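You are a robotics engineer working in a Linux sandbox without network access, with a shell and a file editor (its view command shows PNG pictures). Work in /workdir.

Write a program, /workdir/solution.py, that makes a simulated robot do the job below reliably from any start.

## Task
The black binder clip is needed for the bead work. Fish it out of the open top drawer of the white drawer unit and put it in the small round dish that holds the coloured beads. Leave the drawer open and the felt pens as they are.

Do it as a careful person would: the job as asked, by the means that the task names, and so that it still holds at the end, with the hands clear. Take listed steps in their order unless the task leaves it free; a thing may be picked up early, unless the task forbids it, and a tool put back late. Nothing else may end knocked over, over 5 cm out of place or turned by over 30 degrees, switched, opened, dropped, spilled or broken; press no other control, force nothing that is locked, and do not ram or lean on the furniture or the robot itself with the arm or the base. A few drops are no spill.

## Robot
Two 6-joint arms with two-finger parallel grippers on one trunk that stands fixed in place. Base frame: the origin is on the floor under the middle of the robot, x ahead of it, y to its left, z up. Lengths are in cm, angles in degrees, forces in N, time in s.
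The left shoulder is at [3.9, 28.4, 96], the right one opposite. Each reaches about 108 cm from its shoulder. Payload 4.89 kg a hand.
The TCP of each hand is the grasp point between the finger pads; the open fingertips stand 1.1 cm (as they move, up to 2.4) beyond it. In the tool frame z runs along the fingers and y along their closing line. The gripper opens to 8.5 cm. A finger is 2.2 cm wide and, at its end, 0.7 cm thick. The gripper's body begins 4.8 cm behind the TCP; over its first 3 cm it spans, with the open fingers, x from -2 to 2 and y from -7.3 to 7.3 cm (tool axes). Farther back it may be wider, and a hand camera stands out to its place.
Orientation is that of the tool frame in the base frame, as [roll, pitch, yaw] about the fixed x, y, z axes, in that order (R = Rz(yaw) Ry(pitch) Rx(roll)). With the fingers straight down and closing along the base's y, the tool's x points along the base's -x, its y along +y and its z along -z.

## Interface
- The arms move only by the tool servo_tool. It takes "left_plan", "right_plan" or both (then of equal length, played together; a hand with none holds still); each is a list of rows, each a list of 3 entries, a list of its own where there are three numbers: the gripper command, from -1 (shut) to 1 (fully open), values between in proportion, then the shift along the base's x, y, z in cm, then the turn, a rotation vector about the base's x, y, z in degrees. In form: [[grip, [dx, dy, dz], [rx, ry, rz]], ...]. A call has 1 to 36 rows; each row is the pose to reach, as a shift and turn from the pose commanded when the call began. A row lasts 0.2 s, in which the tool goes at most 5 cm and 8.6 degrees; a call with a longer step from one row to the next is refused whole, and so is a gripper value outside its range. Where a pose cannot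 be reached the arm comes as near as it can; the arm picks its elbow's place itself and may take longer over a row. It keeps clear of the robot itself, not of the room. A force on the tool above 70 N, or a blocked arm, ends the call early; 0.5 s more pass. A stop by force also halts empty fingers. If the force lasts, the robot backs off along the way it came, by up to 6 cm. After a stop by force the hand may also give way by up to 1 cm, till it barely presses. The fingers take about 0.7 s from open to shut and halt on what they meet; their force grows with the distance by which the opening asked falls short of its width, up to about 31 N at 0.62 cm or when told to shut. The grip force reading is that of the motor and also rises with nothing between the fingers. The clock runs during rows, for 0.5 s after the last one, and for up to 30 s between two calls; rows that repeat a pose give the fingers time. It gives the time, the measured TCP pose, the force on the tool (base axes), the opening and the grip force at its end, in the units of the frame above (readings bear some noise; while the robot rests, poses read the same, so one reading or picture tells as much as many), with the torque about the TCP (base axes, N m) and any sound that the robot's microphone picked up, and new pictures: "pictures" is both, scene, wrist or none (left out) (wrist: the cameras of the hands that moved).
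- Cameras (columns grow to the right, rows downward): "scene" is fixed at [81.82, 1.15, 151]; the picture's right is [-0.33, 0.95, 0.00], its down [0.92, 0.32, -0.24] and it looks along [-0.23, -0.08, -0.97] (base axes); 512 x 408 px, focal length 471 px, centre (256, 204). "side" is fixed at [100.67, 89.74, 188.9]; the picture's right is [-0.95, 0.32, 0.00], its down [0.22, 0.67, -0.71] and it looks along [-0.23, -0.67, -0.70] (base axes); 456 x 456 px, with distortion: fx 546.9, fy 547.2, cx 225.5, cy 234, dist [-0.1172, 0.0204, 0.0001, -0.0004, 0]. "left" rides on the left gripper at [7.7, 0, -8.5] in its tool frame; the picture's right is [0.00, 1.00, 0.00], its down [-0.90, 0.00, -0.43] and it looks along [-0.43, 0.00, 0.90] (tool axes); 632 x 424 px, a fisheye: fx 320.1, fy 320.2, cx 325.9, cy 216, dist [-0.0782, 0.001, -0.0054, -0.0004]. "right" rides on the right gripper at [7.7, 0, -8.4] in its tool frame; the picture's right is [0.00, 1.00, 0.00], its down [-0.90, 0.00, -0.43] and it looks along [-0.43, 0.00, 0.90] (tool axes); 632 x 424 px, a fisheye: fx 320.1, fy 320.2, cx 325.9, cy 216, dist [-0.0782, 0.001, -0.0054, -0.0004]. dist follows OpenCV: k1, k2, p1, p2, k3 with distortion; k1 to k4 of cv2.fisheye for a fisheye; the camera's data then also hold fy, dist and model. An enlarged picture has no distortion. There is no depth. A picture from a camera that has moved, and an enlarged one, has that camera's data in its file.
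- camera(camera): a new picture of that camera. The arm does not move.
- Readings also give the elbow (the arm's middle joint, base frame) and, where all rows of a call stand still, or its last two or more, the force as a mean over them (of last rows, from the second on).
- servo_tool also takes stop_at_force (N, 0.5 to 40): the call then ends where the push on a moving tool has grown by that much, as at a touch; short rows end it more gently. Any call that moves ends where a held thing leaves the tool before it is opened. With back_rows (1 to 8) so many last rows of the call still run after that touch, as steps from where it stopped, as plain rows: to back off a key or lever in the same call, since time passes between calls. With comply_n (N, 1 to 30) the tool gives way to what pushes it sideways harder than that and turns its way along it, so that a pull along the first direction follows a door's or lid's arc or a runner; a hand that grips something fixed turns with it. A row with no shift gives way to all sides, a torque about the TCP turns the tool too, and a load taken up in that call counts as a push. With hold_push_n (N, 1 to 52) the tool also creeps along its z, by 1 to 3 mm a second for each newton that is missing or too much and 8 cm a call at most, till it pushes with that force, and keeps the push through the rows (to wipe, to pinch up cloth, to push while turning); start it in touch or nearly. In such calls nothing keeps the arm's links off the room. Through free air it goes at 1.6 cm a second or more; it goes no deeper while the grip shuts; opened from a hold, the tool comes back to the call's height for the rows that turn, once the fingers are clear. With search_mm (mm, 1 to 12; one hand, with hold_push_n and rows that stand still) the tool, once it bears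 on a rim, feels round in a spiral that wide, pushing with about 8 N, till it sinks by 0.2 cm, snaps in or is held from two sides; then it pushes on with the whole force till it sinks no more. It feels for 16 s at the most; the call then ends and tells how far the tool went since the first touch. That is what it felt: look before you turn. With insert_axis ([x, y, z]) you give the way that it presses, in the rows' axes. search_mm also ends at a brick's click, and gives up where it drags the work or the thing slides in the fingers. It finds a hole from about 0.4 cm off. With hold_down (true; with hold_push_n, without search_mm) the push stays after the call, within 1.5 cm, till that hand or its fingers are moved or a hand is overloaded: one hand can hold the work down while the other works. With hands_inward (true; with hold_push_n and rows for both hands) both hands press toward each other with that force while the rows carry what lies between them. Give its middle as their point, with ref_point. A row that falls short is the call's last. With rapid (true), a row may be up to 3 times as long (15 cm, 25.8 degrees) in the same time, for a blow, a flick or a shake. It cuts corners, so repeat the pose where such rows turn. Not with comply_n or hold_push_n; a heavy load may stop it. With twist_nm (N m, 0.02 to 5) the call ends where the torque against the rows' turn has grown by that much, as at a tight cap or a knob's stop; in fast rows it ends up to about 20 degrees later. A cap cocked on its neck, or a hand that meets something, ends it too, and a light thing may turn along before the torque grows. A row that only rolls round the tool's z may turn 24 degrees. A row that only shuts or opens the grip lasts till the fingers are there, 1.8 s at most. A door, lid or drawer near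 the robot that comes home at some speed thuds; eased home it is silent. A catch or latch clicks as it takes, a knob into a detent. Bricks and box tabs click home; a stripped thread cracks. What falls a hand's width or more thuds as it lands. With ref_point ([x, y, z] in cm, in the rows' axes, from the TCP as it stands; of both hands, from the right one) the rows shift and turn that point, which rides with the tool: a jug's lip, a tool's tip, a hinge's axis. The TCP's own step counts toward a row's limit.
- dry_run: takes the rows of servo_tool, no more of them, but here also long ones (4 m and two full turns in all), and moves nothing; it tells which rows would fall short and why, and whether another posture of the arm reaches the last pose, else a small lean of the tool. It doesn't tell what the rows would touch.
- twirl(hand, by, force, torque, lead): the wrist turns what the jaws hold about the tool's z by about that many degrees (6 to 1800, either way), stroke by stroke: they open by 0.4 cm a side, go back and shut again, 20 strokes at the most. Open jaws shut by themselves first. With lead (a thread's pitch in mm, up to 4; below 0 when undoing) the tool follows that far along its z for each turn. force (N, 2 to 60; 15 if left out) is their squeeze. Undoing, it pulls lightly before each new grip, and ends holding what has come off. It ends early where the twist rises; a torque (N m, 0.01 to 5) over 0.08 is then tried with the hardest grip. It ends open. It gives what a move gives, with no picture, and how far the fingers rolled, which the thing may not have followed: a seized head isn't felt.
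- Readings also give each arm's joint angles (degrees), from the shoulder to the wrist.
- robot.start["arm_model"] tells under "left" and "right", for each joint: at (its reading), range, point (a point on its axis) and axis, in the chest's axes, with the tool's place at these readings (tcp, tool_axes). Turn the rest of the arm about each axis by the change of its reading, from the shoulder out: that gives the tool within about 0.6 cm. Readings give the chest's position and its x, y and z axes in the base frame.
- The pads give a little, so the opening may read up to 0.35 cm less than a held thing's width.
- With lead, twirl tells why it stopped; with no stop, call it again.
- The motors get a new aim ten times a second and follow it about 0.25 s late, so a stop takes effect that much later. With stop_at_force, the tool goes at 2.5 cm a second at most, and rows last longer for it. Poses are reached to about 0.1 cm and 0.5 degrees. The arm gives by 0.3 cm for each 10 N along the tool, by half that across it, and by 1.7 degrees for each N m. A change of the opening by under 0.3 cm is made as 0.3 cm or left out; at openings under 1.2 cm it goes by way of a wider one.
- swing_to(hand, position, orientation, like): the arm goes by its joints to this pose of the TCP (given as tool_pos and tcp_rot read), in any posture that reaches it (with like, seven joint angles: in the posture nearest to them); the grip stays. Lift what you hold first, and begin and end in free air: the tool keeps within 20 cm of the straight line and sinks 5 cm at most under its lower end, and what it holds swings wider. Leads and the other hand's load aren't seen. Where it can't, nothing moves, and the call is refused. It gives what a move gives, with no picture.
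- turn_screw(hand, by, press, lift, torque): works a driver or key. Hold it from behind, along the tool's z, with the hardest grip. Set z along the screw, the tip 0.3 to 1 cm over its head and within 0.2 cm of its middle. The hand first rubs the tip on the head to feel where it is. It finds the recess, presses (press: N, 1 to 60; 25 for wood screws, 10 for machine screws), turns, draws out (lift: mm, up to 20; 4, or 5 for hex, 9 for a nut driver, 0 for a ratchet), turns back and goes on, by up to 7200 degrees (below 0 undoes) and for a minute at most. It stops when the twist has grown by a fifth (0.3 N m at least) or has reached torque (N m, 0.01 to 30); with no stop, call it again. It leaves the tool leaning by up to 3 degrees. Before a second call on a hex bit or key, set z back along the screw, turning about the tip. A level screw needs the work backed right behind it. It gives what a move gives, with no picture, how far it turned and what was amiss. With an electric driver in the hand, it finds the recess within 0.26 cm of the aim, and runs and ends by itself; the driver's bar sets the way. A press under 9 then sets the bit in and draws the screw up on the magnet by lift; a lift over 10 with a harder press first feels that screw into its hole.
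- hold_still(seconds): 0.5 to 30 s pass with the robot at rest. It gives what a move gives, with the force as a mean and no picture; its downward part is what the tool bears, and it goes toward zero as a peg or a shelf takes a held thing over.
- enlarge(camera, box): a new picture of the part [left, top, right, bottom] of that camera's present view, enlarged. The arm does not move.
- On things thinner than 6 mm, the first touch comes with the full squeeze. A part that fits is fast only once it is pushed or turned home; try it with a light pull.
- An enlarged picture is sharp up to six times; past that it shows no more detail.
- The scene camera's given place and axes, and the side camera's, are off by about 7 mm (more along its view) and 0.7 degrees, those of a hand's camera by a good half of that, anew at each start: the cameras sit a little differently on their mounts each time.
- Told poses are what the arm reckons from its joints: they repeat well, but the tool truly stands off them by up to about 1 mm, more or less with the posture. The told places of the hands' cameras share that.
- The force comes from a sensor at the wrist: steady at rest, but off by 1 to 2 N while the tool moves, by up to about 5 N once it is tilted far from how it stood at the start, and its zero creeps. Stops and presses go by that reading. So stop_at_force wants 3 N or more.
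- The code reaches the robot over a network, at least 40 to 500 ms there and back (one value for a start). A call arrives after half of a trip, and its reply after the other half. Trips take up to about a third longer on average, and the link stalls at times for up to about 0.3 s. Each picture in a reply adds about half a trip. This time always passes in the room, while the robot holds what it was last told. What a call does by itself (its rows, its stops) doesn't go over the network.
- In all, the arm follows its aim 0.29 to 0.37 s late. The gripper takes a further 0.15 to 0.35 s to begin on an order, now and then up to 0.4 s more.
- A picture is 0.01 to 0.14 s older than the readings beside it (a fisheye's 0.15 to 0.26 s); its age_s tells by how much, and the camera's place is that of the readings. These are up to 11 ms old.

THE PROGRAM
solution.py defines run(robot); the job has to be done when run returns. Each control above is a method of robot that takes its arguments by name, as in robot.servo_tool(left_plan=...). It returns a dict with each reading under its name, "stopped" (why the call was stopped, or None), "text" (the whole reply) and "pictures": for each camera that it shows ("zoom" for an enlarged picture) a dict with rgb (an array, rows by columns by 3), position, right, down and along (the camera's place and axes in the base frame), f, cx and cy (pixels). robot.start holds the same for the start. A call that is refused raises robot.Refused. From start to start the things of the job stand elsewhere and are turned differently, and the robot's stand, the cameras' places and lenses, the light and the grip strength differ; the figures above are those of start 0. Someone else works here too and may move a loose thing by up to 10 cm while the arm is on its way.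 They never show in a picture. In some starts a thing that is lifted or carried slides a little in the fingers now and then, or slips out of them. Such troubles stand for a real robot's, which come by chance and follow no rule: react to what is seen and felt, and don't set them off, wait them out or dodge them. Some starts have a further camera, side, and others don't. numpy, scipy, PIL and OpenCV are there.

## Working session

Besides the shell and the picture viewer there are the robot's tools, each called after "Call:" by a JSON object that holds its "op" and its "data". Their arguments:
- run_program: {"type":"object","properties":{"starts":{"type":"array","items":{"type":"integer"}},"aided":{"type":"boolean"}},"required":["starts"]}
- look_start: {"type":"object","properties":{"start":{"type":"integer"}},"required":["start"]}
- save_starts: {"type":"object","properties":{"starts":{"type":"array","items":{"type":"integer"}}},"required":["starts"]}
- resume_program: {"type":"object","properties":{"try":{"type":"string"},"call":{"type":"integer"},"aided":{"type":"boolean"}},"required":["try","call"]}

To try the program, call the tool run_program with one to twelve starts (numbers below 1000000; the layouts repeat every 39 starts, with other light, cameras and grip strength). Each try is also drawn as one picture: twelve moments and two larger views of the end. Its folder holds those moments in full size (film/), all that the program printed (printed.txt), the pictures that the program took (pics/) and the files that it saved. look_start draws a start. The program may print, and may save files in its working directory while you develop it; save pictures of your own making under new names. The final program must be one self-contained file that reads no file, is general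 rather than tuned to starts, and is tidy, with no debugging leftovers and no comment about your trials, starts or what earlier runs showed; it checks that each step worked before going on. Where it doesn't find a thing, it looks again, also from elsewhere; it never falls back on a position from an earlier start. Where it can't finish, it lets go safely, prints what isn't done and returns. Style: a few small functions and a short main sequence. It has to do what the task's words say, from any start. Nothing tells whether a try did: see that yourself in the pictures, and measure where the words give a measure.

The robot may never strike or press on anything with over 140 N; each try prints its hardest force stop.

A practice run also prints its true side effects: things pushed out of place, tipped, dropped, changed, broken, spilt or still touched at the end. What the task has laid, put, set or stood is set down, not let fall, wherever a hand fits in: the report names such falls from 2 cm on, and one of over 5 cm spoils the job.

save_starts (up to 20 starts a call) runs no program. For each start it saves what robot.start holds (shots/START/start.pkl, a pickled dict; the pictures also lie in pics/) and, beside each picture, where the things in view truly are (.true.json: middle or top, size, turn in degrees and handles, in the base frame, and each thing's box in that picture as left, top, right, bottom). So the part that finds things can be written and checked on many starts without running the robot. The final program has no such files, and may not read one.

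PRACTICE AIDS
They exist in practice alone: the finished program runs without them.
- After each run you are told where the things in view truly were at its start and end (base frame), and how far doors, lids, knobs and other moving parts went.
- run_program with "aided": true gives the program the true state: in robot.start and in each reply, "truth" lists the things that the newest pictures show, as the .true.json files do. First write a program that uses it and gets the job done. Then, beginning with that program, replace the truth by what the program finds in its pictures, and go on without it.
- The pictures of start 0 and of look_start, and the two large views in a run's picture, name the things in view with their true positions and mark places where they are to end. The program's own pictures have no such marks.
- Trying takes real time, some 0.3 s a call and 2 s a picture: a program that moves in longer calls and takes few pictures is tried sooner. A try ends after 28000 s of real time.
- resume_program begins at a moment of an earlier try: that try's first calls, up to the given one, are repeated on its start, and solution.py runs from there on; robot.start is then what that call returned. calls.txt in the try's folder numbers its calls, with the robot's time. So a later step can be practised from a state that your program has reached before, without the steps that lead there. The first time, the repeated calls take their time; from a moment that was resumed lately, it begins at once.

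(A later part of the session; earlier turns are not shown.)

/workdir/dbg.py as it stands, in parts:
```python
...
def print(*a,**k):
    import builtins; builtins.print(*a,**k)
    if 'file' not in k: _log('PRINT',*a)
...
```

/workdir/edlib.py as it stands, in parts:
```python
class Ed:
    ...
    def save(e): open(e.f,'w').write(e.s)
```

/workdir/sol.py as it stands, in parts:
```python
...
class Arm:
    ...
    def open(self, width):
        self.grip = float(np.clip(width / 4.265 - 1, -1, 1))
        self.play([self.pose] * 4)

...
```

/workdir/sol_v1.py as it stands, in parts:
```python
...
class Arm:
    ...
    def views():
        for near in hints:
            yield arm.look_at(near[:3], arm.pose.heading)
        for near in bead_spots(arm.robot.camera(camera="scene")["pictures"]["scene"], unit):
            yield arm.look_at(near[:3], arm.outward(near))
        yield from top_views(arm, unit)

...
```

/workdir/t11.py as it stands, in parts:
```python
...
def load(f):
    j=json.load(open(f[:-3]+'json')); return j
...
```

Call:
{"op": "run_program", "data": {"starts": [198,210,223,171], "aided": true}}

```text
start 198: the program ran to its end; ended at 125 s after 78 calls; force stops 0; side effects: none; picture: runs/025_start198/film.png
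truly, at the start (base frame, cm): binder clip middle [45.7, -58.1, 49.9], turned 82.0 degrees; bead dish top [68.9, -84.6, 60.4], turned 40.0 degrees; scrap of backing paper middle [101.1, 0.7, 75.1], its own corners [[101.7, 3.6, 75.2], [99.6, 3.2, 75.2], [100.5, -2.1, 75.3], [102.7, -1.8, 75.3]], 100% lying open; eraser middle [91.2, -29.0, 75.6], turned -105.0 degrees; scrap of backing paper middle [102.5, 5.7, 75.1], its own corners [[102.3, 8.2, 75.2], [100.1, 4.9, 75.2], [102.8, 3.1, 75.1], [105.0, 6.5, 75.1]], 100% lying open; top drawer unit drawer middle [50.1, -43.0, 50.3], slid to 30.0 (shut 0.0, open 45.5); teal felt pen cap middle [47.7, -39.9, 49.5], turned 145.0 degrees; brown felt pen cap middle [49.8, -42.0, 49.5], turned 145.0 degrees; purple felt pen cap middle [45.5, -37.8, 49.5], turned 145.0 degrees; orange felt pen cap middle [43.4, -35.6, 49.5], turned 145.0 degrees
truly, at the end (base frame, cm): binder clip middle [69.0, -84.6, 62.3], turned 84.0 degrees; bead dish top [68.9, -84.6, 60.4], turned 40.0 degrees; eraser middle [91.2, -29.0, 75.6], turned -105.0 degrees; cover of the winter sticker book middle [75.7, -55.8, 61.0], turned to -0.0 degrees (shut 0.0, open 183.0); winter sticker book middle [75.7, -55.8, 60.5], turned -131.0 degrees; brown felt pen middle [53.1, -38.6, 49.5], turned 147.0 degrees; teal felt pen middle [51.0, -36.4, 49.5], turned 147.0 degrees; purple felt pen middle [48.9, -34.3, 49.5], turned 147.0 degrees; sticky notes middle [98.3, -37.5, 75.5], turned -127.0 degrees; top drawer unit drawer middle [50.1, -43.0, 50.3], slid to 30.0 (shut 0.0, open 45.5); orange felt pen middle [46.7, -32.2, 49.5], turned 147.0 degrees; brown felt pen cap middle [49.8, -42.0, 49.5], turned 145.0 degrees; teal felt pen cap middle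 [47.7, -39.9, 49.5], turned 145.0 degrees; pink felt pen middle [44.6, -30.1, 49.5], turned 147.0 degrees; purple felt pen cap middle [45.5, -37.8, 49.5], turned 145.0 degrees; orange felt pen cap middle [43.4, -35.6, 49.5], turned 145.0 degrees
truly, parts that move: top drawer unit drawer slides from 0 (shut) to 455 (open) mm: 300 at the start, 300 to 420.9 on the way, 300 at the end; cover of the winter sticker book turns from 0 (shut) to 183 (open) degrees: -0 at the start, -0 to -0 on the way, -0 at the end; middle drawer unit drawer slides from 0 (shut) to 455 (open) mm: 0 at the start, 0 to 0 on the way, 0 at the end; pedal bin lid turns from 0 (shut) to 94 (open) degrees: -0 at the start, -0 to -0 on the way, -0 at the end

start 210: the program ran to its end; ended at 64 s after 52 calls; force stops 0; side effects: none; picture: runs/025_start210/film.png
truly, at the start (base frame, cm): binder clip middle [69.3, -8.8, 49.9], turned 99.0 degrees; bead dish top [87.5, -15.7, 60.4], turned 3.0 degrees; eraser middle [90.0, 39.0, 75.6], turned -60.0 degrees; sticky notes middle [101.0, 38.0, 75.5], turned -82.0 degrees; cover of the winter sticker book middle [98.0, 9.0, 61.0], turned to -0.0 degrees (shut 0.0, open 183.0); wooden bead middle [86.3, -16.7, 61.0], turned 3.0 degrees; winter sticker book middle [98.0, 9.0, 60.5], turned -86.0 degrees; wooden bead middle [86.2, -14.9, 61.0], turned 3.0 degrees; wooden bead middle [88.1, -17.2, 61.0], turned 3.0 degrees; bead dish middle [87.5, -15.7, 61.6], turned 3.0 degrees; brown felt pen middle [69.8, 5.3, 49.5], turned -168.0 degrees; teal felt pen middle [66.8, 5.3, 49.5], turned -168.0 degrees; purple felt pen middle [63.8, 5.3, 49.5], turned -168.0 degrees; wooden bead middle [87.9, -14.2, 61.0], turned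 3.0 degrees; wooden bead middle [89.0, -15.6, 61.0], turned 3.0 degrees; orange felt pen middle [60.8, 5.3, 49.5], turned -168.0 degrees
truly, at the end (base frame, cm): binder clip middle [87.6, -15.7, 62.3], turned 134.0 degrees; bead dish top [87.5, -15.7, 60.4], turned 3.0 degrees; bead dish middle [87.5, -15.7, 61.6], turned 3.0 degrees; wooden bead middle [88.0, -14.1, 61.1], turned 2.0 degrees; wooden bead middle [89.0, -15.6, 61.0], turned 3.0 degrees; wooden bead middle [88.1, -17.2, 61.0], turned 3.0 degrees; wooden bead middle [86.2, -14.9, 61.0], turned 3.0 degrees; wooden bead middle [86.3, -16.7, 61.0], turned 3.0 degrees; cover of the winter sticker book middle [98.0, 9.0, 61.0], turned to -0.0 degrees (shut 0.0, open 183.0); winter sticker book middle [98.0, 9.0, 60.5], turned -86.0 degrees; top drawer unit drawer middle [70.8, 0.0, 50.3], slid to 30.0 (shut 0.0, open 45.5); brown felt pen cap middle [69.9, 0.5, 49.5], turned -170.0 degrees; white washi tape middle [122.0, -2.0, 60.7], turned -50.0 degrees; brown washi tape middle [124.0, -9.0, 60.7], turned -31.0 degrees; teal felt pen cap middle [66.9, 0.5, 49.5], turned -170.0 degrees; brown felt pen middle [69.8, 5.3, 49.5], turned -168.0 degrees
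truly, parts that move: cover of the winter sticker book turns from 0 (shut) to 183 (open) degrees: -0 at the start, -0 to -0 on the way, -0 at the end; top drawer unit drawer slides from 0 (shut) to 455 (open) mm: 300 at the start, 300 to 300 on the way, 300 at the end

start 223: the program ran to its end; ended at 75 s after 46 calls; force stops 0; side effects: none; picture: runs/025_start223/film.png
truly, at the start (base frame, cm): binder clip middle [74.8, -4.2, 49.9], turned 13.0 degrees; bead dish top [94.3, -4.9, 60.4], turned 0.0 degrees; eraser middle [95.0, 44.0, 75.6], turned -60.0 degrees; pink felt pen middle [62.8, 10.3, 49.5], turned -168.0 degrees; orange felt pen middle [65.8, 10.3, 49.5], turned -168.0 degrees
truly, at the end (base frame, cm): binder clip middle [94.2, -5.1, 62.3], turned 73.0 degrees; bead dish top [94.3, -4.9, 60.4], turned 0.0 degrees; bead dish middle [94.3, -4.9, 61.6], turned 0.0 degrees; wooden bead middle [95.9, -4.9, 61.0], turned 0.0 degrees; wooden bead middle [94.8, -6.4, 61.0], turned 0.0 degrees; wooden bead middle [93.0, -5.8, 61.0], turned 0.0 degrees; wooden bead middle [93.0, -4.0, 61.0], turned 0.0 degrees; wooden bead middle [94.8, -3.4, 61.0], turned 0.0 degrees; cover of the winter sticker book middle [103.0, 14.0, 61.0], turned to -0.0 degrees (shut 0.0, open 183.0); winter sticker book middle [103.0, 14.0, 60.5], turned -86.0 degrees; top drawer unit drawer middle [75.8, 5.0, 50.3], slid to 30.0 (shut 0.0, open 45.5); brown felt pen cap middle [74.9, 5.5, 49.5], turned -170.0 degrees; white washi tape middle [127.0, 3.0, 60.7], turned -50.0 degrees; teal felt pen cap middle [71.9, 5.5, 49.5], turned -170.0 degrees; brown washi tape middle [129.0, -4.0, 60.7], turned -31.0 degrees; brown felt pen middle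 [74.8, 10.3, 49.5], turned -168.0 degrees
truly, parts that move: top drawer unit drawer slides from 0 (shut) to 455 (open) mm: 300 at the start, 300 to 300 on the way, 300 at the end; cover of the winter sticker book turns from 0 (shut) to 183 (open) degrees: -0 at the start, -0 to -0 on the way, -0 at the end

start 171: the program ran to its end; ended at 106 s after 80 calls; force stops 0; side effects: none; picture: runs/025_start171/film.png
truly, at the start (base frame, cm): binder clip middle [69.3, -8.8, 49.9], turned 99.0 degrees; bead dish top [87.5, -15.7, 60.4], turned 3.0 degrees; eraser middle [90.0, 39.0, 75.6], turned -60.0 degrees; sticky notes middle [101.0, 38.0, 75.5], turned -82.0 degrees; planner cover middle [95.0, 53.4, 76.6], turned to -0.0 degrees (shut 0.0, open 178.0); disc-bound planner middle [95.0, 54.3, 76.0], turned -90.0 degrees; cover of the winter sticker book middle [98.0, 9.0, 61.0], turned to -0.0 degrees (shut 0.0, open 183.0); winter sticker book middle [98.0, 9.0, 60.5], turned -86.0 degrees; brown felt pen middle [69.8, 5.3, 49.5], turned -168.0 degrees; teal felt pen middle [66.8, 5.3, 49.5], turned -168.0 degrees; purple felt pen middle [63.8, 5.3, 49.5], turned -168.0 degrees; scrap of backing paper middle [76.0, 67.0, 75.1], its own corners [[74.4, 69.5, 75.2], [73.1, 67.7, 75.2], [77.6, 64.5, 75.3], [78.9, 66.3, 75.3]], 100% lying open; orange felt pen middle [60.8, 5.3, 49.5], turned -168.0 degrees; top drawer unit drawer middle [70.8, 0.0, 50.3], slid to 30.0 (shut 0.0, open 45.5); brown felt pen cap middle [69.9, 0.5, 49.5], turned -170.0 degrees; green pen cap middle [114.6, 45.5, 75.9], turned -170.0 degrees
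truly, at the end (base frame, cm): binder clip middle [87.6, -15.7, 62.3], turned 112.0 degrees; bead dish top [87.5, -15.7, 60.4], turned 3.0 degrees; bead dish middle [87.5, -15.7, 61.6], turned 3.0 degrees; wooden bead middle [89.0, -15.6, 61.0], turned 3.0 degrees; wooden bead middle [87.9, -14.2, 61.0], turned 3.0 degrees; wooden bead middle [88.1, -17.2, 61.0], turned 3.0 degrees; wooden bead middle [86.2, -14.9, 61.0], turned 3.0 degrees; wooden bead middle [86.3, -16.7, 61.0], turned 3.0 degrees; cover of the winter sticker book middle [98.0, 9.0, 61.0], turned to -0.0 degrees (shut 0.0, open 183.0); winter sticker book middle [98.0, 9.0, 60.5], turned -86.0 degrees; top drawer unit drawer middle [70.8, 0.0, 50.3], slid to 30.0 (shut 0.0, open 45.5); brown felt pen cap middle [69.9, 0.5, 49.5], turned -170.0 degrees; brown washi tape middle [124.0, -9.0, 60.7], turned -31.0 degrees; white washi tape middle [122.0, -2.0, 60.7], turned -50.0 degrees; teal felt pen cap middle [66.9, 0.5, 49.5], turned -170.0 degrees; brown felt pen middle [69.8, 5.3, 49.5], turned -168.0 degrees
truly, parts that move: planner cover turns from 0 (shut) to 178 (open) degrees: -0 at the start, -0 to -0 on the way, -0 at the end; cover of the winter sticker book turns from 0 (shut) to 183 (open) degrees: -0 at the start, -0 to -0 on the way, -0 at the end; top drawer unit drawer slides from 0 (shut) to 455 (open) mm: 300 at the start, 300 to 300 on the way, 300 at the end
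Setback: the clip is no longer where it was seen.
Setback: stopped in row 10 (right hand): the held thing left the tool; the commanded pose is now the measured one.
```

```bash
cd /workdir && cp sol.py solution.py && cp sol.py sol_v8.py && grep -c -E 'truth|open\(.*["'"'"']|pickle|import os' solution.py
```

```text
0
```

Call:
{"op": "run_program", "data": {"starts": [390,391,392,393,394,395,396,397,398,399,400,401]}}

```text
start 390: the program ran to its end; ended at 88 s after 61 calls; force stops 0; side effects: none; picture: runs/026_start390/film.png
truly, at the start (base frame, cm): binder clip middle [65.2, -8.3, 49.9], turned 129.0 degrees; bead dish top [90.9, -9.4, 60.4], turned -84.0 degrees; eraser middle [90.0, 44.0, 75.6], turned -60.0 degrees
truly, at the end (base frame, cm): binder clip middle [91.1, -9.6, 62.3], turned -148.0 degrees; bead dish top [90.9, -9.4, 60.4], turned -84.0 degrees; bead dish middle [90.9, -9.4, 61.6], turned -84.0 degrees; wooden bead middle [89.5, -10.0, 61.0], turned -84.0 degrees; wooden bead middle [89.9, -8.2, 61.0], turned -84.0 degrees; wooden bead middle [91.1, -10.9, 61.0], turned -84.0 degrees; wooden bead middle [91.7, -8.1, 61.0], turned -84.0 degrees; wooden bead middle [92.4, -9.7, 61.0], turned -84.0 degrees; cover of the winter sticker book middle [98.0, 14.0, 61.0], turned to -0.0 degrees (shut 0.0, open 183.0); winter sticker book middle [98.0, 14.0, 60.5], turned -86.0 degrees; top drawer unit drawer middle [70.8, 5.0, 50.3], slid to 30.0 (shut 0.0, open 45.5); brown felt pen cap middle [69.9, 5.5, 49.5], turned -170.0 degrees; white washi tape middle [122.0, 3.0, 60.7], turned -50.0 degrees; brown washi tape middle [124.0, -4.0, 60.7], turned -31.0 degrees; teal felt pen cap middle [66.9, 5.5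, 49.5], turned -170.0 degrees; brown felt pen middle [69.8, 10.3, 49.5], turned -168.0 degrees
truly, parts that move: top drawer unit drawer slides from 0 (shut) to 455 (open) mm: 300 at the start, 300 to 300 on the way, 300 at the end; cover of the winter sticker book turns from 0 (shut) to 183 (open) degrees: -0 at the start, -0 to -0 on the way, -0 at the end
Setback: the clip is no longer where it was seen.

start 391: the program ran to its end; ended at 75 s after 46 calls; force stops 0; side effects: none; picture: runs/026_start391/film.png
truly, at the start (base frame, cm): binder clip middle [76.2, 3.0, 49.9], turned 165.0 degrees; bead dish top [100.5, -12.6, 60.4], turned -3.0 degrees; eraser middle [90.0, 44.0, 75.6], turned -60.0 degrees; orange felt pen middle [60.8, 10.3, 49.5], turned -168.0 degrees; purple felt pen middle [63.8, 10.3, 49.5], turned -168.0 degrees; pink felt pen middle [57.8, 10.3, 49.5], turned -168.0 degrees; teal felt pen middle [66.8, 10.3, 49.5], turned -168.0 degrees; brown felt pen middle [69.8, 10.3, 49.5], turned -168.0 degrees; orange felt pen cap middle [60.9, 5.5, 49.5], turned -170.0 degrees; purple felt pen cap middle [63.9, 5.5, 49.5], turned -170.0 degrees; pink felt pen cap middle [57.9, 5.5, 49.5], turned -170.0 degrees; top drawer unit drawer middle [70.8, 5.0, 50.3], slid to 30.0 (shut 0.0, open 45.5); teal felt pen cap middle [66.9, 5.5, 49.5], turned -170.0 degrees; brown felt pen cap middle [69.9, 5.5, 49.5], turned -170.0 degrees
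truly, at the end (base frame, cm): binder clip middle [100.7, -12.9, 62.7], turned 29.0 degrees; bead dish top [100.5, -12.6, 60.4], turned -3.0 degrees; wooden bead middle [99.1, -13.4, 61.0], turned -3.0 degrees; bead dish middle [100.5, -12.6, 61.6], turned -3.0 degrees; wooden bead middle [99.3, -11.7, 61.0], turned -3.0 degrees; wooden bead middle [100.5, -14.1, 61.0], turned -4.0 degrees; wooden bead middle [101.1, -11.2, 61.0], turned -3.0 degrees; wooden bead middle [102.0, -12.7, 61.0], turned -1.0 degrees; cover of the winter sticker book middle [98.0, 14.0, 61.0], turned to -0.0 degrees (shut 0.0, open 183.0); winter sticker book middle [98.0, 14.0, 60.5], turned -86.0 degrees; brown washi tape middle [124.0, -4.0, 60.7], turned -31.0 degrees; white washi tape middle [122.0, 3.0, 60.7], turned -50.0 degrees; orange washi tape middle [124.0, 10.0, 60.7], turned -43.0 degrees; scrap of backing paper middle [76.0, 72.0, 75.1], its own corners [[74.4, 74.5, 75.2], [73.1, 72.7, 75.2], [77.6, 69.5, 75.3], [78.9, 71.3, 75.3]], 100% lying open; top drawer unit drawer middle [70.8, 5.0, 50.3], slid to 30.0 (shut 0.0, open 45.5); purple washi tape middle [122.0, 17.0, 60.7], turned -87.0 degrees
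truly, parts that move: top drawer unit drawer slides from 0 (shut) to 455 (open) mm: 300 at the start, 300 to 300 on the way, 300 at the end; cover of the winter sticker book turns from 0 (shut) to 183 (open) degrees: -0 at the start, -0 to -0 on the way, -0 at the end; middle drawer unit drawer slides from 0 (shut) to 455 (open) mm: 0 at the start, 0 to 0 on the way, 0 at the end

start 392: the program ran to its end; ended at 64 s after 46 calls; force stops 0; side effects: none; picture: runs/026_start392/film.png
truly, at the start (base frame, cm): binder clip middle [65.5, -3.7, 49.9], turned 87.0 degrees; bead dish top [87.0, -7.7, 60.4], turned -166.0 degrees; eraser middle [90.0, 44.0, 75.6], turned -60.0 degrees; sticky notes middle [101.0, 43.0, 75.5], turned -82.0 degrees; cover of the winter sticker book middle [98.0, 14.0, 61.0], turned to -0.0 degrees (shut 0.0, open 183.0); winter sticker book middle [98.0, 14.0, 60.5], turned -86.0 degrees; planner cover middle [95.0, 58.4, 76.6], turned to -0.0 degrees (shut 0.0, open 178.0); disc-bound planner middle [95.0, 59.3, 76.0], turned -90.0 degrees; brown felt pen middle [69.8, 10.3, 49.5], turned -168.0 degrees; wooden bead middle [86.9, -9.2, 61.0], turned -166.0 degrees; teal felt pen middle [66.8, 10.3, 49.5], turned -168.0 degrees; wooden bead middle [85.5, -8.1, 61.0], turned -166.0 degrees
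truly, at the end (base frame, cm): binder clip middle [86.6, -7.5, 62.3], turned 60.0 degrees; bead dish top [87.0, -7.7, 60.4], turned -166.0 degrees; bead dish middle [87.0, -7.7, 61.6], turned -166.0 degrees; wooden bead middle [88.0, -6.5, 61.0], turned -166.0 degrees; wooden bead middle [88.5, -8.3, 61.0], turned -166.0 degrees; wooden bead middle [86.2, -6.4, 61.0], turned -166.0 degrees; wooden bead middle [86.9, -9.2, 61.0], turned -166.0 degrees; wooden bead middle [85.5, -8.1, 61.0], turned -166.0 degrees; cover of the winter sticker book middle [98.0, 14.0, 61.0], turned to -0.0 degrees (shut 0.0, open 183.0); winter sticker book middle [98.0, 14.0, 60.5], turned -86.0 degrees; top drawer unit drawer middle [70.8, 5.0, 50.3], slid to 30.0 (shut 0.0, open 45.5); brown felt pen cap middle [69.9, 5.5, 49.5], turned -170.0 degrees; teal felt pen cap middle [66.9, 5.5, 49.5], turned -170.0 degrees; white washi tape middle [122.0, 3.0, 60.7], turned -50.0 degrees; brown washi tape middle [124.0, -4.0, 60.7], turned -31.0 degrees; brown felt pen middle [69.8, 10.3, 49.5], turned -168.0 degrees
truly, parts that move: cover of the winter sticker book turns from 0 (shut) to 183 (open) degrees: -0 at the start, -0 to -0 on the way, -0 at the end; planner cover turns from 0 (shut) to 178 (open) degrees: -0 at the start, -0 to -0 on the way, -0 at the end; top drawer unit drawer slides from 0 (shut) to 455 (open) mm: 300 at the start, 300 to 300 on the way, 300 at the end

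start 393: the program ran to its end; ended at 149 s after 77 calls; force stops 0; side effects: none; picture: runs/026_start393/film.png
truly, at the start (base frame, cm): binder clip middle [45.7, -58.1, 49.9], turned 82.0 degrees; bead dish top [68.9, -84.6, 60.4], turned 40.0 degrees; top drawer unit drawer middle [50.1, -43.0, 50.3], slid to 30.0 (shut 0.0, open 45.5); brown felt pen cap middle [49.8, -42.0, 49.5], turned 145.0 degrees; teal felt pen cap middle [47.7, -39.9, 49.5], turned 145.0 degrees; purple felt pen cap middle [45.5, -37.8, 49.5], turned 145.0 degrees; orange felt pen cap middle [43.4, -35.6, 49.5], turned 145.0 degrees; pink felt pen cap middle [41.3, -33.5, 49.5], turned 145.0 degrees; brown felt pen middle [53.1, -38.6, 49.5], turned 147.0 degrees; cover of the winter sticker book middle [75.7, -55.8, 61.0], turned to -0.0 degrees (shut 0.0, open 183.0); teal felt pen middle [51.0, -36.4, 49.5], turned 147.0 degrees; winter sticker book middle [75.7, -55.8, 60.5], turned -131.0 degrees; purple felt pen middle [48.9, -34.3, 49.5], turned 147.0 degrees
truly, at the end (base frame, cm): binder clip middle [69.0, -84.6, 62.3], turned 83.0 degrees; bead dish top [68.9, -84.6, 60.4], turned 40.0 degrees; eraser middle [91.2, -29.0, 75.6], turned -105.0 degrees; cover of the winter sticker book middle [75.7, -55.8, 61.0], turned to -0.0 degrees (shut 0.0, open 183.0); winter sticker book middle [75.7, -55.8, 60.5], turned -131.0 degrees; brown felt pen middle [53.1, -38.6, 49.5], turned 147.0 degrees; teal felt pen middle [51.0, -36.5, 49.5], turned 147.0 degrees; purple felt pen middle [48.9, -34.3, 49.5], turned 147.0 degrees; sticky notes middle [98.3, -37.5, 75.5], turned -127.0 degrees; top drawer unit drawer middle [50.1, -43.0, 50.3],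 slid to 29.96 (shut 0.0, open 45.5); orange felt pen middle [46.8, -32.2, 49.5], turned 147.0 degrees; brown felt pen cap middle [49.8, -42.0, 49.5], turned 145.0 degrees; teal felt pen cap middle [47.7, -39.9, 49.5], turned 145.0 degrees; pink felt pen middle [44.6, -30.1, 49.5], turned 147.0 degrees; purple felt pen cap middle [45.6, -37.8, 49.5], turned 145.0 degrees; orange felt pen cap middle [43.4, -35.7, 49.5], turned 145.0 degrees
truly, parts that move: top drawer unit drawer slides from 0 (shut) to 455 (open) mm: 300 at the start, 299.6 to 420.7 on the way, 299.6 at the end; cover of the winter sticker book turns from 0 (shut) to 183 (open) degrees: -0 at the start, -0 to -0 on the way, -0 at the end; middle drawer unit drawer slides from 0 (shut) to 455 (open) mm: 0 at the start, 0 to 0 on the way, 0 at the end; pedal bin lid turns from 0 (shut) to 94 (open) degrees: -0 at the start, -0 to -0 on the way, -0 at the end

start 394: the program ran to its end; ended at 64 s after 52 calls; force stops 0; side effects: none; picture: runs/026_start394/film.png
truly, at the start (base frame, cm): binder clip middle [56.4, -3.9, 49.9], turned -90.0 degrees; bead dish top [87.2, -10.0, 60.4], turned -124.0 degrees; eraser middle [90.0, 44.0, 75.6], turned -60.0 degrees; sticky notes middle [101.0, 43.0, 75.5], turned -82.0 degrees; cover of the winter sticker book middle [98.0, 14.0, 61.0], turned to -0.0 degrees (shut 0.0, open 183.0); winter sticker book middle [98.0, 14.0, 60.5], turned -86.0 degrees; planner cover middle [95.0, 58.4, 76.6], turned to -0.0 degrees (shut 0.0, open 178.0); disc-bound planner middle [95.0, 59.3, 76.0], turned -90.0 degrees; brown felt pen middle [69.8, 10.3, 49.5], turned -168.0 degrees; wooden bead middle [86.3, -11.3, 61.0], turned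 -124.0 degrees; wooden bead middle [85.7, -9.6, 61.0], turned -124.0 degrees; teal felt pen middle [66.8, 10.3, 49.5], turned -168.0 degrees; purple felt pen middle [63.8, 10.3, 49.5], turned -168.0 degrees; bead dish middle [87.2, -10.0, 61.6], turned -124.0 degrees; wooden bead middle [88.1, -11.2, 61.0], turned -124.0 degrees; wooden bead middle [87.2, -8.5, 61.0], turned -124.0 degrees
truly, at the end (base frame, cm): binder clip middle [87.1, -10.0, 62.3], turned -88.0 degrees; bead dish top [87.2, -10.0, 60.4], turned -124.0 degrees; bead dish middle [87.2, -10.0, 61.6], turned -124.0 degrees; wooden bead middle [88.7, -9.5, 61.0], turned -124.0 degrees; wooden bead middle [87.2, -8.5, 61.0], turned -124.0 degrees; wooden bead middle [88.1, -11.2, 61.0], turned -124.0 degrees; wooden bead middle [85.7, -9.6, 61.0], turned -124.0 degrees; wooden bead middle [86.3, -11.3, 61.0], turned -124.0 degrees; cover of the winter sticker book middle [98.0, 14.0, 61.0], turned to -0.0 degrees (shut 0.0, open 183.0); winter sticker book middle [98.0, 14.0, 60.5], turned -86.0 degrees; top drawer unit drawer middle [70.8, 5.0, 50.3], slid to 30.0 (shut 0.0, open 45.5); brown felt pen cap middle [69.9, 5.5, 49.5], turned -170.0 degrees; white washi tape middle [122.0, 3.0, 60.7], turned -50.0 degrees; teal felt pen cap middle [66.9, 5.5, 49.5], turned -170.0 degrees; brown washi tape middle [124.0, -4.0, 60.7], turned -31.0 degrees; brown felt pen middle [69.8, 10.3, 49.5], turned -168.0 degrees
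truly, parts that move: cover of the winter sticker book turns from 0 (shut) to 183 (open) degrees: -0 at the start, -0 to -0 on the way, -0 at the end; planner cover turns from 0 (shut) to 178 (open) degrees: -0 at the start, -0 to -0 on the way, -0 at the end; top drawer unit drawer slides from 0 (shut) to 455 (open) mm: 300 at the start, 300 to 300 on the way, 300 at the end

start 395: the program ran to its end; ended at 73 s after 46 calls; force stops 0; side effects: none; picture: runs/026_start395/film.png
truly, at the start (base frame, cm): binder clip middle [77.3, -8.3, 49.9], turned -143.0 degrees; bead dish top [94.5, -8.2, 60.4], turned 153.0 degrees; eraser middle [95.0, 44.0, 75.6], turned -60.0 degrees; sticky notes middle [106.0, 43.0, 75.5], turned -82.0 degrees; cover of the winter sticker book middle [103.0, 14.0, 61.0], turned to -0.0 degrees (shut 0.0, open 183.0); winter sticker book middle [103.0, 14.0, 60.5], turned -86.0 degrees; brown felt pen middle [74.8, 10.3, 49.5], turned -168.0 degrees; teal felt pen middle [71.8, 10.3, 49.5], turned -168.0 degrees
truly, at the end (base frame, cm): binder clip middle [94.5, -8.2, 62.3], turned -119.0 degrees; bead dish top [94.5, -8.2, 60.4], turned 153.0 degrees; bead dish middle [94.5, -8.2, 61.6], turned 153.0 degrees; wooden bead middle [93.4, -9.3, 61.0], turned 153.0 degrees; wooden bead middle [93.1, -7.5, 61.0], turned 153.0 degrees; wooden bead middle [95.2, -9.6, 61.0], turned 153.0 degrees; wooden bead middle [94.7, -6.7, 61.0], turned 153.0 degrees; wooden bead middle [96.0, -8.0, 61.0], turned 153.0 degrees; cover of the winter sticker book middle [103.0, 14.0, 61.0], turned to -0.0 degrees (shut 0.0, open 183.0); winter sticker book middle [103.0, 14.0, 60.5], turned -86.0 degrees; top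 drawer unit drawer middle [75.8, 5.0, 50.3], slid to 30.0 (shut 0.0, open 45.5); brown felt pen cap middle [74.9, 5.5, 49.5], turned -170.0 degrees; white washi tape middle [127.0, 3.0, 60.7], turned -50.0 degrees; brown washi tape middle [129.0, -4.0, 60.7], turned -31.0 degrees; teal felt pen cap middle [71.9, 5.5, 49.5], turned -170.0 degrees; brown felt pen middle [74.8, 10.3, 49.5], turned -168.0 degrees
truly, parts that move: cover of the winter sticker book turns from 0 (shut) to 183 (open) degrees: -0 at the start, -0 to -0 on the way, -0 at the end; top drawer unit drawer slides from 0 (shut) to 455 (open) mm: 300 at the start, 300 to 300 on the way, 300 at the end

start 396: the program ran to its end; ended at 69 s after 45 calls; force stops 0; side effects: none; picture: runs/026_start396/film.png
truly, at the start (base frame, cm): binder clip middle [64.2, -1.6, 49.9], turned 125.0 degrees; bead dish top [84.5, -3.2, 60.4], turned -95.0 degrees; eraser middle [90.0, 44.0, 75.6], turned -60.0 degrees; wooden bead middle [84.4, -4.8, 61.0], turned -95.0 degrees; wooden bead middle [83.0, -3.6, 61.0], turned -95.0 degrees; bead dish middle [84.5, -3.2, 61.6], turned -95.0 degrees; wooden bead middle [85.9, -3.8, 61.0], turned -95.0 degrees; wooden bead middle [83.7, -1.9, 61.0], turned -95.0 degrees; wooden bead middle [85.5, -2.0, 61.0], turned -95.0 degrees
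truly, at the end (base frame, cm): binder clip middle [84.1, -3.0, 62.3], turned 128.0 degrees; bead dish top [84.5, -3.2, 60.4], turned -94.0 degrees; bead dish middle [84.5, -3.2, 61.6], turned -94.0 degrees; wooden bead middle [85.5, -2.0, 61.0], turned -94.0 degrees; wooden bead middle [85.9, -3.8, 61.0], turned -94.0 degrees; wooden bead middle [83.7, -1.9, 61.0], turned -94.0 degrees; wooden bead middle [84.4, -4.8, 61.0], turned -94.0 degrees; wooden bead middle [83.0, -3.6, 61.0], turned -94.0 degrees; cover of the winter sticker book middle [98.0, 14.0, 61.0], turned to -0.0 degrees (shut 0.0, open 183.0); winter sticker book middle [98.0, 14.0, 60.5], turned -86.0 degrees; top drawer unit drawer middle [70.8, 5.0, 50.3], slid to 30.0 (shut 0.0, open 45.5); brown felt pen cap middle [69.9, 5.5, 49.5], turned -170.0 degrees; teal felt pen cap middle [66.9, 5.5, 49.5], turned -170.0 degrees; brown felt pen middle [69.8, 10.3, 49.5], turned -168.0 degrees; purple felt pen cap middle [63.9, 5.5, 49.5], turned -170.0 degrees; teal felt pen middle [66.8, 10.3, 49.5], turned -168.0 degrees
truly, parts that move: top drawer unit drawer slides from 0 (shut) to 455 (open) mm: 300 at the start, 300 to 300 on the way, 300 at the end; cover of the winter sticker book turns from 0 (shut) to 183 (open) degrees: -0 at the start, -0 to -0 on the way, -0 at the end

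start 397: the program ran to its end; ended at 174 s after 135 calls; force stops 0; side effects: none; picture: runs/026_start397/film.png
truly, at the start (base frame, cm): binder clip middle [64.9, -5.5, 49.9], turned -49.0 degrees; bead dish top [89.8, -6.1, 60.4], turned 125.0 degrees; wooden bead middle [88.9, -4.9, 61.0], turned 125.0 degrees; brown felt pen middle [74.8, 10.3, 49.5], turned -168.0 degrees; teal felt pen middle [71.8, 10.3, 49.5], turned -168.0 degrees; eraser middle [95.0, 44.0, 75.6], turned -60.0 degrees; purple felt pen middle [68.8, 10.3, 49.5], turned -168.0 degrees; wooden bead middle [90.7, -4.9, 61.0], turned 125.0 degrees; wooden bead middle [88.3, -6.6, 61.0], turned 125.0 degrees; top drawer unit drawer middle [75.8, 5.0, 50.3], slid to 30.0 (shut 0.0, open 45.5); orange felt pen middle [65.8, 10.3, 49.5], turned -168.0 degrees; bead dish middle [89.8, -6.1, 61.6], turned 125.0 degrees; brown felt pen cap middle [74.9, 5.5, 49.5], turned -170.0 degrees; teal felt pen cap middle [71.9, 5.5, 49.5], turned -170.0 degrees; pink felt pen middle [62.8, 10.3, 49.5], turned -168.0 degrees; purple felt pen cap middle [68.9, 5.5, 49.5], turned -170.0 degrees
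truly, at the end (base frame, cm): binder clip middle [86.7, -5.6, 63.5], turned 84.0 degrees; bead dish top [89.8, -6.1, 60.4], turned 125.0 degrees; bead dish middle [89.8, -6.1, 61.6], turned 125.0 degrees; wooden bead middle [88.3, -6.6, 61.0], turned 125.0 degrees; wooden bead middle [89.8, -7.7, 61.0], turned 125.0 degrees; wooden bead middle [88.9, -4.9, 61.0], turned 126.0 degrees; wooden bead middle [91.3, -6.6, 61.0], turned 125.0 degrees; wooden bead middle [90.7, -4.9, 61.0], turned 125.0 degrees; cover of the winter sticker book middle [103.0, 14.0, 61.0], turned to -0.0 degrees (shut 0.0, open 183.0); winter sticker book middle [103.0, 14.0, 60.5], turned -86.0 degrees; top drawer unit drawer middle [75.8, 5.0, 50.3], slid to 30.0 (shut 0.0, open 45.5); brown felt pen cap middle [74.9, 5.5, 49.5], turned -170.0 degrees; teal felt pen cap middle [71.9, 5.5, 49.5], turned -170.0 degrees; purple felt pen cap middle [68.9, 5.5, 49.5], turned -170.0 degrees; brown felt pen middle [74.8, 10.3, 49.5], turned -168.0 degrees; teal felt pen middle [71.8, 10.3, 49.5], turned -168.0 degrees
truly, parts that move: top drawer unit drawer slides from 0 (shut) to 455 (open) mm: 300 at the start, 300 to 300 on the way, 300 at the end; cover of the winter sticker book turns from 0 (shut) to 183 (open) degrees: -0 at the start, -0 to -0 on the way, -0 at the end; middle drawer unit drawer slides from 0 (shut) to 455 (open) mm: 0 at the start, 0 to 0 on the way, 0 at the end
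Setback: the fingers did not get hold of the clip.
Setback: the fingers did not get hold of the clip.
Setback: stopped in row 17 (right hand): the held thing left the tool; the commanded pose is now the measured one.

start 398: the program ran to its end; ended at 71 s after 45 calls; force stops 0; side effects: none; picture: runs/026_start398/film.png
truly, at the start (base frame, cm): binder clip middle [76.1, -3.5, 49.9], turned -22.0 degrees; bead dish top [89.1, -3.7, 60.4], turned -47.0 degrees; eraser middle [90.0, 44.0, 75.6], turned -60.0 degrees; wooden bead middle [87.6, -3.4, 61.0], turned -47.0 degrees; wooden bead middle [88.9, -2.2, 61.0], turned -47.0 degrees; teal felt pen middle [66.8, 10.3, 49.5], turned -168.0 degrees; brown felt pen middle [69.8, 10.3, 49.5], turned -168.0 degrees; purple felt pen middle [63.8, 10.3, 49.5], turned -168.0 degrees; cover of the winter sticker book middle [98.0, 14.0, 61.0], turned to -0.0 degrees (shut 0.0, open 183.0); bead dish middle [89.1, -3.7, 61.6], turned -47.0 degrees; orange felt pen middle [60.8, 10.3, 49.5], turned -168.0 degrees; winter sticker book middle [98.0, 14.0, 60.5], turned -86.0 degrees; top drawer unit drawer middle [70.8, 5.0, 50.3], slid to 30.0 (shut 0.0, open 45.5); wooden bead middle [88.3, -5.1, 61.0], turned -47.0 degrees; wooden bead middle [90.5, -3.1, 61.0], turned -47.0 degrees; pink felt pen middle [57.8, 10.3, 49.5], turned -168.0 degrees
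truly, at the end (base frame, cm): binder clip middle [89.1, -3.8, 62.3], turned -54.0 degrees; bead dish top [89.1, -3.7, 60.4], turned -47.0 degrees; bead dish middle [89.1, -3.7, 61.6], turned -47.0 degrees; wooden bead middle [87.6, -3.4, 61.0], turned -47.0 degrees; wooden bead middle [88.3, -5.1, 61.0], turned -47.0 degrees; wooden bead middle [88.9, -2.2, 61.0], turned -47.0 degrees; wooden bead middle [90.2, -4.9, 61.0], turned -47.0 degrees; wooden bead middle [90.5, -3.1, 61.0], turned -47.0 degrees; cover of the winter sticker book middle [98.0, 14.0, 61.0], turned to -0.0 degrees (shut 0.0, open 183.0); winter sticker book middle [98.0, 14.0, 60.5], turned -86.0 degrees; top drawer unit drawer middle [70.8, 5.0, 50.3], slid to 30.0 (shut 0.0, open 45.5); brown felt pen cap middle [69.9, 5.5, 49.5], turned -170.0 degrees; teal felt pen cap middle [66.9, 5.5, 49.5], turned -170.0 degrees; brown felt pen middle [69.8, 10.3, 49.5], turned -168.0 degrees; purple felt pen cap middle [63.9, 5.5, 49.5], turned -170.0 degrees; teal felt pen middle [66.8, 10.3, 49.5], turned -168.0 degrees
truly, parts that move: cover of the winter sticker book turns from 0 (shut) to 183 (open) degrees: -0 at the start, -0 to -0 on the way, -0 at the end; top drawer unit drawer slides from 0 (shut) to 455 (open) mm: 300 at the start, 300 to 300 on the way, 300 at the end

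start 399: the program ran to its end; ended at 232 s after 110 calls; force stops 0; side effects: none; picture: runs/026_start399/film.png
truly, at the start (base frame, cm): binder clip middle [68.9, -9.5, 49.9], turned -158.0 degrees; bead dish top [80.9, -12.7, 60.4], turned 28.0 degrees; eraser middle [85.0, 39.0, 75.6], turned -60.0 degrees; brown felt pen middle [64.8, 5.3, 49.5], turned -168.0 degrees; teal felt pen middle [61.8, 5.3, 49.5], turned -168.0 degrees; purple felt pen middle [58.8, 5.3, 49.5], turned -168.0 degrees; orange felt pen middle [55.8, 5.3, 49.5], turned -168.0 degrees; top drawer unit drawer middle [65.8, 0.0, 50.3], slid to 30.0 (shut 0.0, open 45.5); cover of the winter sticker book middle [93.0, 9.0, 61.0], turned to -0.0 degrees (shut 0.0, open 183.0); pink felt pen middle [52.8, 5.3, 49.5], turned -168.0 degrees; winter sticker book middle [93.0, 9.0, 60.5], turned -86.0 degrees; brown felt pen cap middle [64.9, 0.5, 49.5], turned -170.0 degrees; teal felt pen cap middle [61.9, 0.5, 49.5], turned -170.0 degrees; purple felt pen cap middle [58.9, 0.5, 49.5], turned -170.0 degrees; wooden bead middle [80.6, -11.2, 61.0], turned 28.0 degrees; orange felt pen cap middle [55.9, 0.5, 49.5], turned -170.0 degrees
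truly, at the end (base frame, cm): binder clip middle [81.1, -13.1, 62.3], turned -148.0 degrees; bead dish top [80.9, -12.7, 60.4], turned 28.0 degrees; wooden bead middle [79.4, -12.5, 61.0], turned 28.0 degrees; wooden bead middle [80.2, -14.1, 61.0], turned 28.0 degrees; bead dish middle [80.9, -12.7, 61.6], turned 28.0 degrees; wooden bead middle [80.6, -11.2, 61.0], turned 28.0 degrees; wooden bead middle [82.0, -13.8, 61.0], turned 28.0 degrees; wooden bead middle [82.3, -12.0, 61.0], turned 28.0 degrees; top drawer unit drawer middle [65.8, 0.0, 50.3], slid to 30.01 (shut 0.0, open 45.5); brown felt pen cap middle [64.9, 0.5, 49.5], turned -170.0 degrees; teal felt pen cap middle [61.9, 0.5, 49.5], turned -170.0 degrees; purple felt pen cap middle [58.9, 0.5, 49.5], turned -170.0 degrees; orange felt pen cap middle [55.9, 0.5, 49.5], turned -170.0 degrees; pink felt pen cap middle [52.9, 0.5, 49.5], turned -170.0 degrees; brown felt pen middle [64.8, 5.3, 49.5], turned -168.0 degrees; teal felt pen middle [61.8, 5.3, 49.5], turned -168.0 degrees
truly, parts that move: top drawer unit drawer slides from 0 (shut) to 455 (open) mm: 300 at the start, 300 to 419.8 on the way, 300.1 at the end; cover of the winter sticker book turns from 0 (shut) to 183 (open) degrees: -0 at the start, -0 to -0 on the way, -0 at the end; middle drawer unit drawer slides from 0 (shut) to 455 (open) mm: 0 at the start, 0 to 0 on the way, 0 at the end
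Setback: the clip is no longer where it was seen.
Setback: stopped in row 6 (right hand): the held thing left the tool; the commanded pose is now the measured one.

start 400: the program ran to its end; ended at 70 s after 46 calls; force stops 0; side effects: none; picture: runs/026_start400/film.png
truly, at the start (base frame, cm): binder clip middle [77.5, 0.7, 49.9], turned -116.0 degrees; bead dish top [86.2, 0.3, 60.4], turned -13.0 degrees; eraser middle [90.0, 44.0, 75.6], turned -60.0 degrees; sticky notes middle [101.0, 43.0, 75.5], turned -82.0 degrees; purple felt pen middle [63.8, 10.3, 49.5], turned -168.0 degrees; teal felt pen middle [66.8, 10.3, 49.5], turned -168.0 degrees; orange felt pen middle [60.8, 10.3, 49.5], turned -168.0 degrees; brown felt pen middle [69.8, 10.3, 49.5], turned -168.0 degrees; pink felt pen middle [57.8, 10.3, 49.5], turned -168.0 degrees; wooden bead middle [85.2, 1.4, 61.0], turned -13.0 degrees; planner cover middle [95.0, 58.4, 76.6], turned to -0.0 degrees (shut 0.0, open 178.0); wooden bead middle [87.0, 1.6, 61.0], turned -13.0 degrees; top drawer unit drawer middle [70.8, 5.0, 50.3], slid to 30.0 (shut 0.0, open 45.5); purple felt pen cap middle [63.9, 5.5, 49.5], turned -170.0 degrees; wooden bead middle [84.8, -0.3, 61.0], turned -13.0 degrees; teal felt pen cap middle [66.9, 5.5, 49.5], turned -170.0 degrees
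truly, at the end (base frame, cm): binder clip middle [86.1, 0.3, 62.3], turned -130.0 degrees; bead dish top [86.2, 0.3, 60.4], turned -13.0 degrees; bead dish middle [86.2, 0.3, 61.6], turned -13.0 degrees; wooden bead middle [84.8, -0.3, 61.0], turned -13.0 degrees; wooden bead middle [86.4, -1.3, 61.0], turned -13.0 degrees; wooden bead middle [85.2, 1.4, 61.0], turned -12.0 degrees; wooden bead middle [87.7, -0.1, 61.0], turned -13.0 degrees; wooden bead middle [87.0, 1.6, 61.0], turned -13.0 degrees; cover of the winter sticker book middle [98.0, 14.0, 61.0], turned to -0.0 degrees (shut 0.0, open 183.0); winter sticker book middle [98.0, 14.0, 60.5], turned -86.0 degrees; top drawer unit drawer middle [70.8, 5.0, 50.3], slid to 30.0 (shut 0.0, open 45.5); brown felt pen cap middle [69.9, 5.5, 49.5], turned -170.0 degrees; teal felt pen cap middle [66.9, 5.5, 49.5], turned -170.0 degrees; brown felt pen middle [69.8, 10.3, 49.5], turned -168.0 degrees; purple felt pen cap middle [63.9, 5.5, 49.5], turned -170.0 degrees; teal felt pen middle [66.8, 10.3, 49.5], turned -168.0 degrees
truly, parts that move: planner cover turns from 0 (shut) to 178 (open) degrees: -0 at the start, -0 to -0 on the way, -0 at the end; top drawer unit drawer slides from 0 (shut) to 455 (open) mm: 300 at the start, 300 to 300 on the way, 300 at the end; cover of the winter sticker book turns from 0 (shut) to 183 (open) degrees: -0 at the start, -0 to -0 on the way, -0 at the end

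start 401: the program ran to its end; ended at 85 s after 61 calls; force stops 0; side effects: none; picture: runs/026_start401/film.png
truly, at the start (base frame, cm): binder clip middle [68.5, -12.1, 49.9], turned -147.0 degrees; bead dish top [89.8, -7.7, 60.4], turned 147.0 degrees; eraser middle [90.0, 39.0, 75.6], turned -60.0 degrees; orange felt pen middle [60.8, 5.3, 49.5], turned -168.0 degrees; purple felt pen middle [63.8, 5.3, 49.5], turned -168.0 degrees; pink felt pen middle [57.8, 5.3, 49.5], turned -168.0 degrees; teal felt pen middle [66.8, 5.3, 49.5], turned -168.0 degrees; brown felt pen middle [69.8, 5.3, 49.5], turned -168.0 degrees
truly, at the end (base frame, cm): binder clip middle [90.1, -7.9, 62.3], turned -147.0 degrees; bead dish top [89.8, -7.7, 60.4], turned 147.0 degrees; bead dish middle [89.8, -7.7, 61.6], turned 147.0 degrees; wooden bead middle [88.6, -8.7, 61.0], turned 147.0 degrees; wooden bead middle [88.5, -6.9, 61.0], turned 147.0 degrees; wooden bead middle [90.4, -9.2, 61.0], turned 147.0 degrees; wooden bead middle [90.2, -6.2, 61.0], turned 147.0 degrees; wooden bead middle [91.3, -7.6, 61.0], turned 147.0 degrees; cover of the winter sticker book middle [98.0, 9.0, 61.0], turned to -0.0 degrees (shut 0.0, open 183.0); winter sticker book middle [98.0, 9.0, 60.5], turned -86.0 degrees; top drawer unit drawer middle [70.8, 0.0, 50.3], slid to 30.0 (shut 0.0, open 45.5); brown felt pen cap middle [69.9, 0.5, 49.5], turned -170.0 degrees; teal felt pen cap middle [66.9, 0.5, 49.5], turned -170.0 degrees; brown felt pen middle [69.8, 5.3, 49.5], turned -168.0 degrees; purple felt pen cap middle [63.9, 0.5, 49.5], turned -170.0 degrees; white washi tape middle [122.0, -2.0, 60.7], turned -50.0 degrees
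truly, parts that move: top drawer unit drawer slides from 0 (shut) to 455 (open) mm: 300 at the start, 300 to 300 on the way, 300 at the end; cover of the winter sticker book turns from 0 (shut) to 183 (open) degrees: -0 at the start, -0 to -0 on the way, -0 at the end
Setback: the clip is no longer where it was seen.
```

```bash
cd /workdir && ls runs/026_start397/pics | tail -22 | tr '\n' ' '; tail -32 runs/026_start397/calls.txt | tr '\n' ';'; ls runs/026_start391/pics | tail -4; rm -f m.png; python3 - <<'EOF'
import glob
from PIL import Image
a=sorted(glob.glob('/workdir/runs/026_start397/pics/*zoom*.png')); b=sorted(glob.glob('/workdir/runs/026_start391/pics/*zoom*.png'))
fs=[a[0],a[-1],b[-1]]; print(fs)
m=Image.new('RGB',(1350,450))
for i,f in enumerate(fs):
    im=Image.open(f); im.thumbnail((450,450)); m.paste(im,(450*i,0))
m.save('/workdir/m.png')
EOF
```

```text
140_zoom.json 140_zoom.png 141_zoom.json 141_zoom.png 145_right.json 145_right.png 146_zoom.json 146_zoom.png 147_zoom.json 147_zoom.png 150_right.json 150_right.png 151_zoom.json 151_zoom.png 152_zoom.json 152_zoom.png 153_zoom.json 153_zoom.png 157_right.json 157_right.png 158_zoom.json 158_zoom.png 104 142.7 s servo_tool;105 142.9 s camera;106 143.3 s enlarge;107 144.2 s enlarge;108 145.1 s enlarge;109 145.9 s dry_run;110 148.1 s servo_tool;111 148.3 s camera;112 148.7 s enlarge;113 149.6 s enlarge;114 150.4 s enlarge;115 151.3 s dry_run;116 154.0 s servo_tool;117 154.2 s camera;118 154.6 s enlarge;119 155.5 s enlarge;120 156.4 s dry_run;121 158.6 s servo_tool;122 158.8 s camera;123 159.2 s enlarge;124 160.3 s enlarge;125 161.3 s dry_run;126 163.7 s servo_tool;127 163.9 s camera;128 164.4 s enlarge;129 165.9 s enlarge;130 167.7 s enlarge;131 169.1 s dry_run;132 171.3 s servo_tool;133 171.5 s camera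;134 171.8 s enlarge;135 173.6 s servo_tool;055_right.json
055_right.png
056_zoom.json
056_zoom.png
['/workdir/runs/026_start397/pics/019_zoom.png', '/workdir/runs/026_start397/pics/158_zoom.png', '/workdir/runs/026_start391/pics/056_zoom.png']
```

View /workdir/m.png

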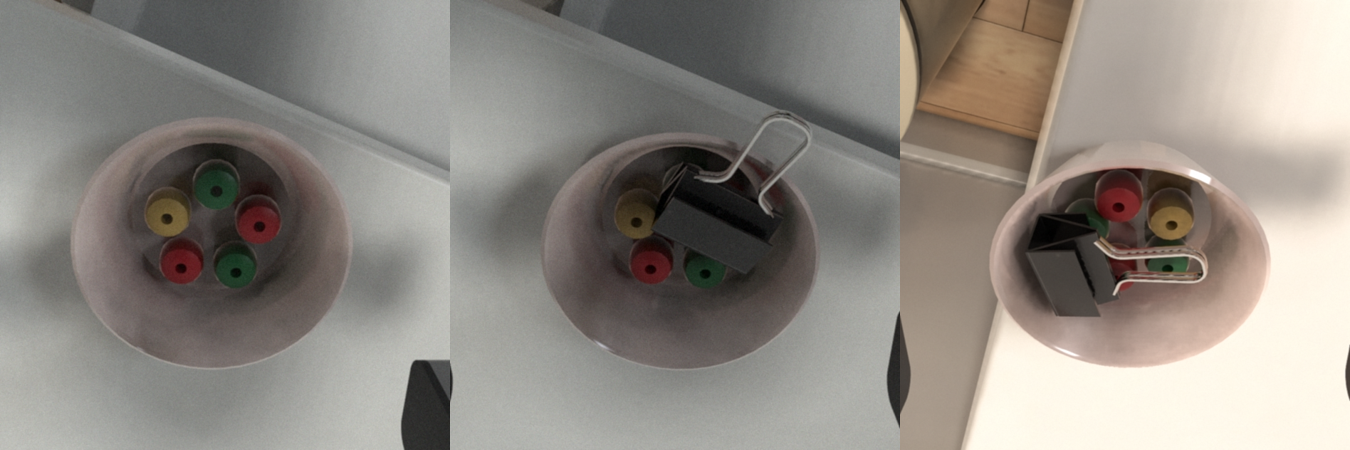

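```bash
cd /workdir && python3 - <<'EOF'
import pickle,json,glob
V=pickle.load(open('runs/024_start80/views.pkl','rb'))
print(V[-1][4]['binder clip'])
print(V[-1][4]['bead dish'])
print([v[4]['binder clip'] for v in V if v[4].get('binder clip',{}).get('tilt',0)>50][0])
EOF
sed -n 56,104p runs/026_start397/calls.txt | tr '\n' ';'
```

```text
{'name': 'binder clip', 'centre': [86.2, -6.9, 63.2], 'size': [3.2, 5.3, 1.7], 'yaw': 23.0, 'tilt': 17, 'foot_top_z': [61.6, 64.8]}
{'name': 'bead dish', 'centre': [87.0, -7.7, 61.6], 'size': [8.4, 8.2, 3.1], 'yaw': -166.0, 'tilt': 0, 'foot_top_z': [60.0, 63.1]}
{'name': 'binder clip', 'centre': [57.1, -6.1, 51.6], 'size': [3.2, 5.3, 1.7], 'yaw': 26.0, 'tilt': 97, 'foot_top_z': [48.8, 54.3]}
56 79.7 s servo_tool;57 82.1 s servo_tool;58 82.4 s dry_run;59 85.4 s servo_tool;60 85.6 s camera;61 85.9 s enlarge;62 86.3 s dry_run;63 88.3 s servo_tool;64 88.5 s camera;65 89.1 s enlarge;66 92.6 s dry_run;67 92.8 s dry_run;68 95.8 s servo_tool;69 98.2 s servo_tool;70 98.4 s camera;71 98.7 s enlarge;72 101.1 s servo_tool;73 102.7 s servo_tool;74 105.1 s servo_tool;75 107.1 s servo_tool;76 109.9 s servo_tool;77 111.0 s servo_tool;78 112.8 s dry_run;79 117.0 s servo_tool;80 119.6 s servo_tool;81 119.8 s dry_run;82 124.2 s servo_tool;83 124.5 s camera;84 124.8 s enlarge;85 125.2 s dry_run;86 127.2 s servo_tool;87 127.4 s camera;88 127.9 s enlarge;89 128.8 s enlarge;90 129.7 s enlarge;91 130.6 s dry_run;92 132.0 s servo_tool;93 132.2 s camera;94 132.6 s enlarge;95 133.4 s enlarge;96 134.2 s enlarge;97 135.2 s dry_run;98 137.4 s servo_tool;99 137.6 s camera;100 138.0 s enlarge;101 138.9 s enlarge;102 139.9 s enlarge;103 140.9 s dry_run;104 142.7 s servo_tool;
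```

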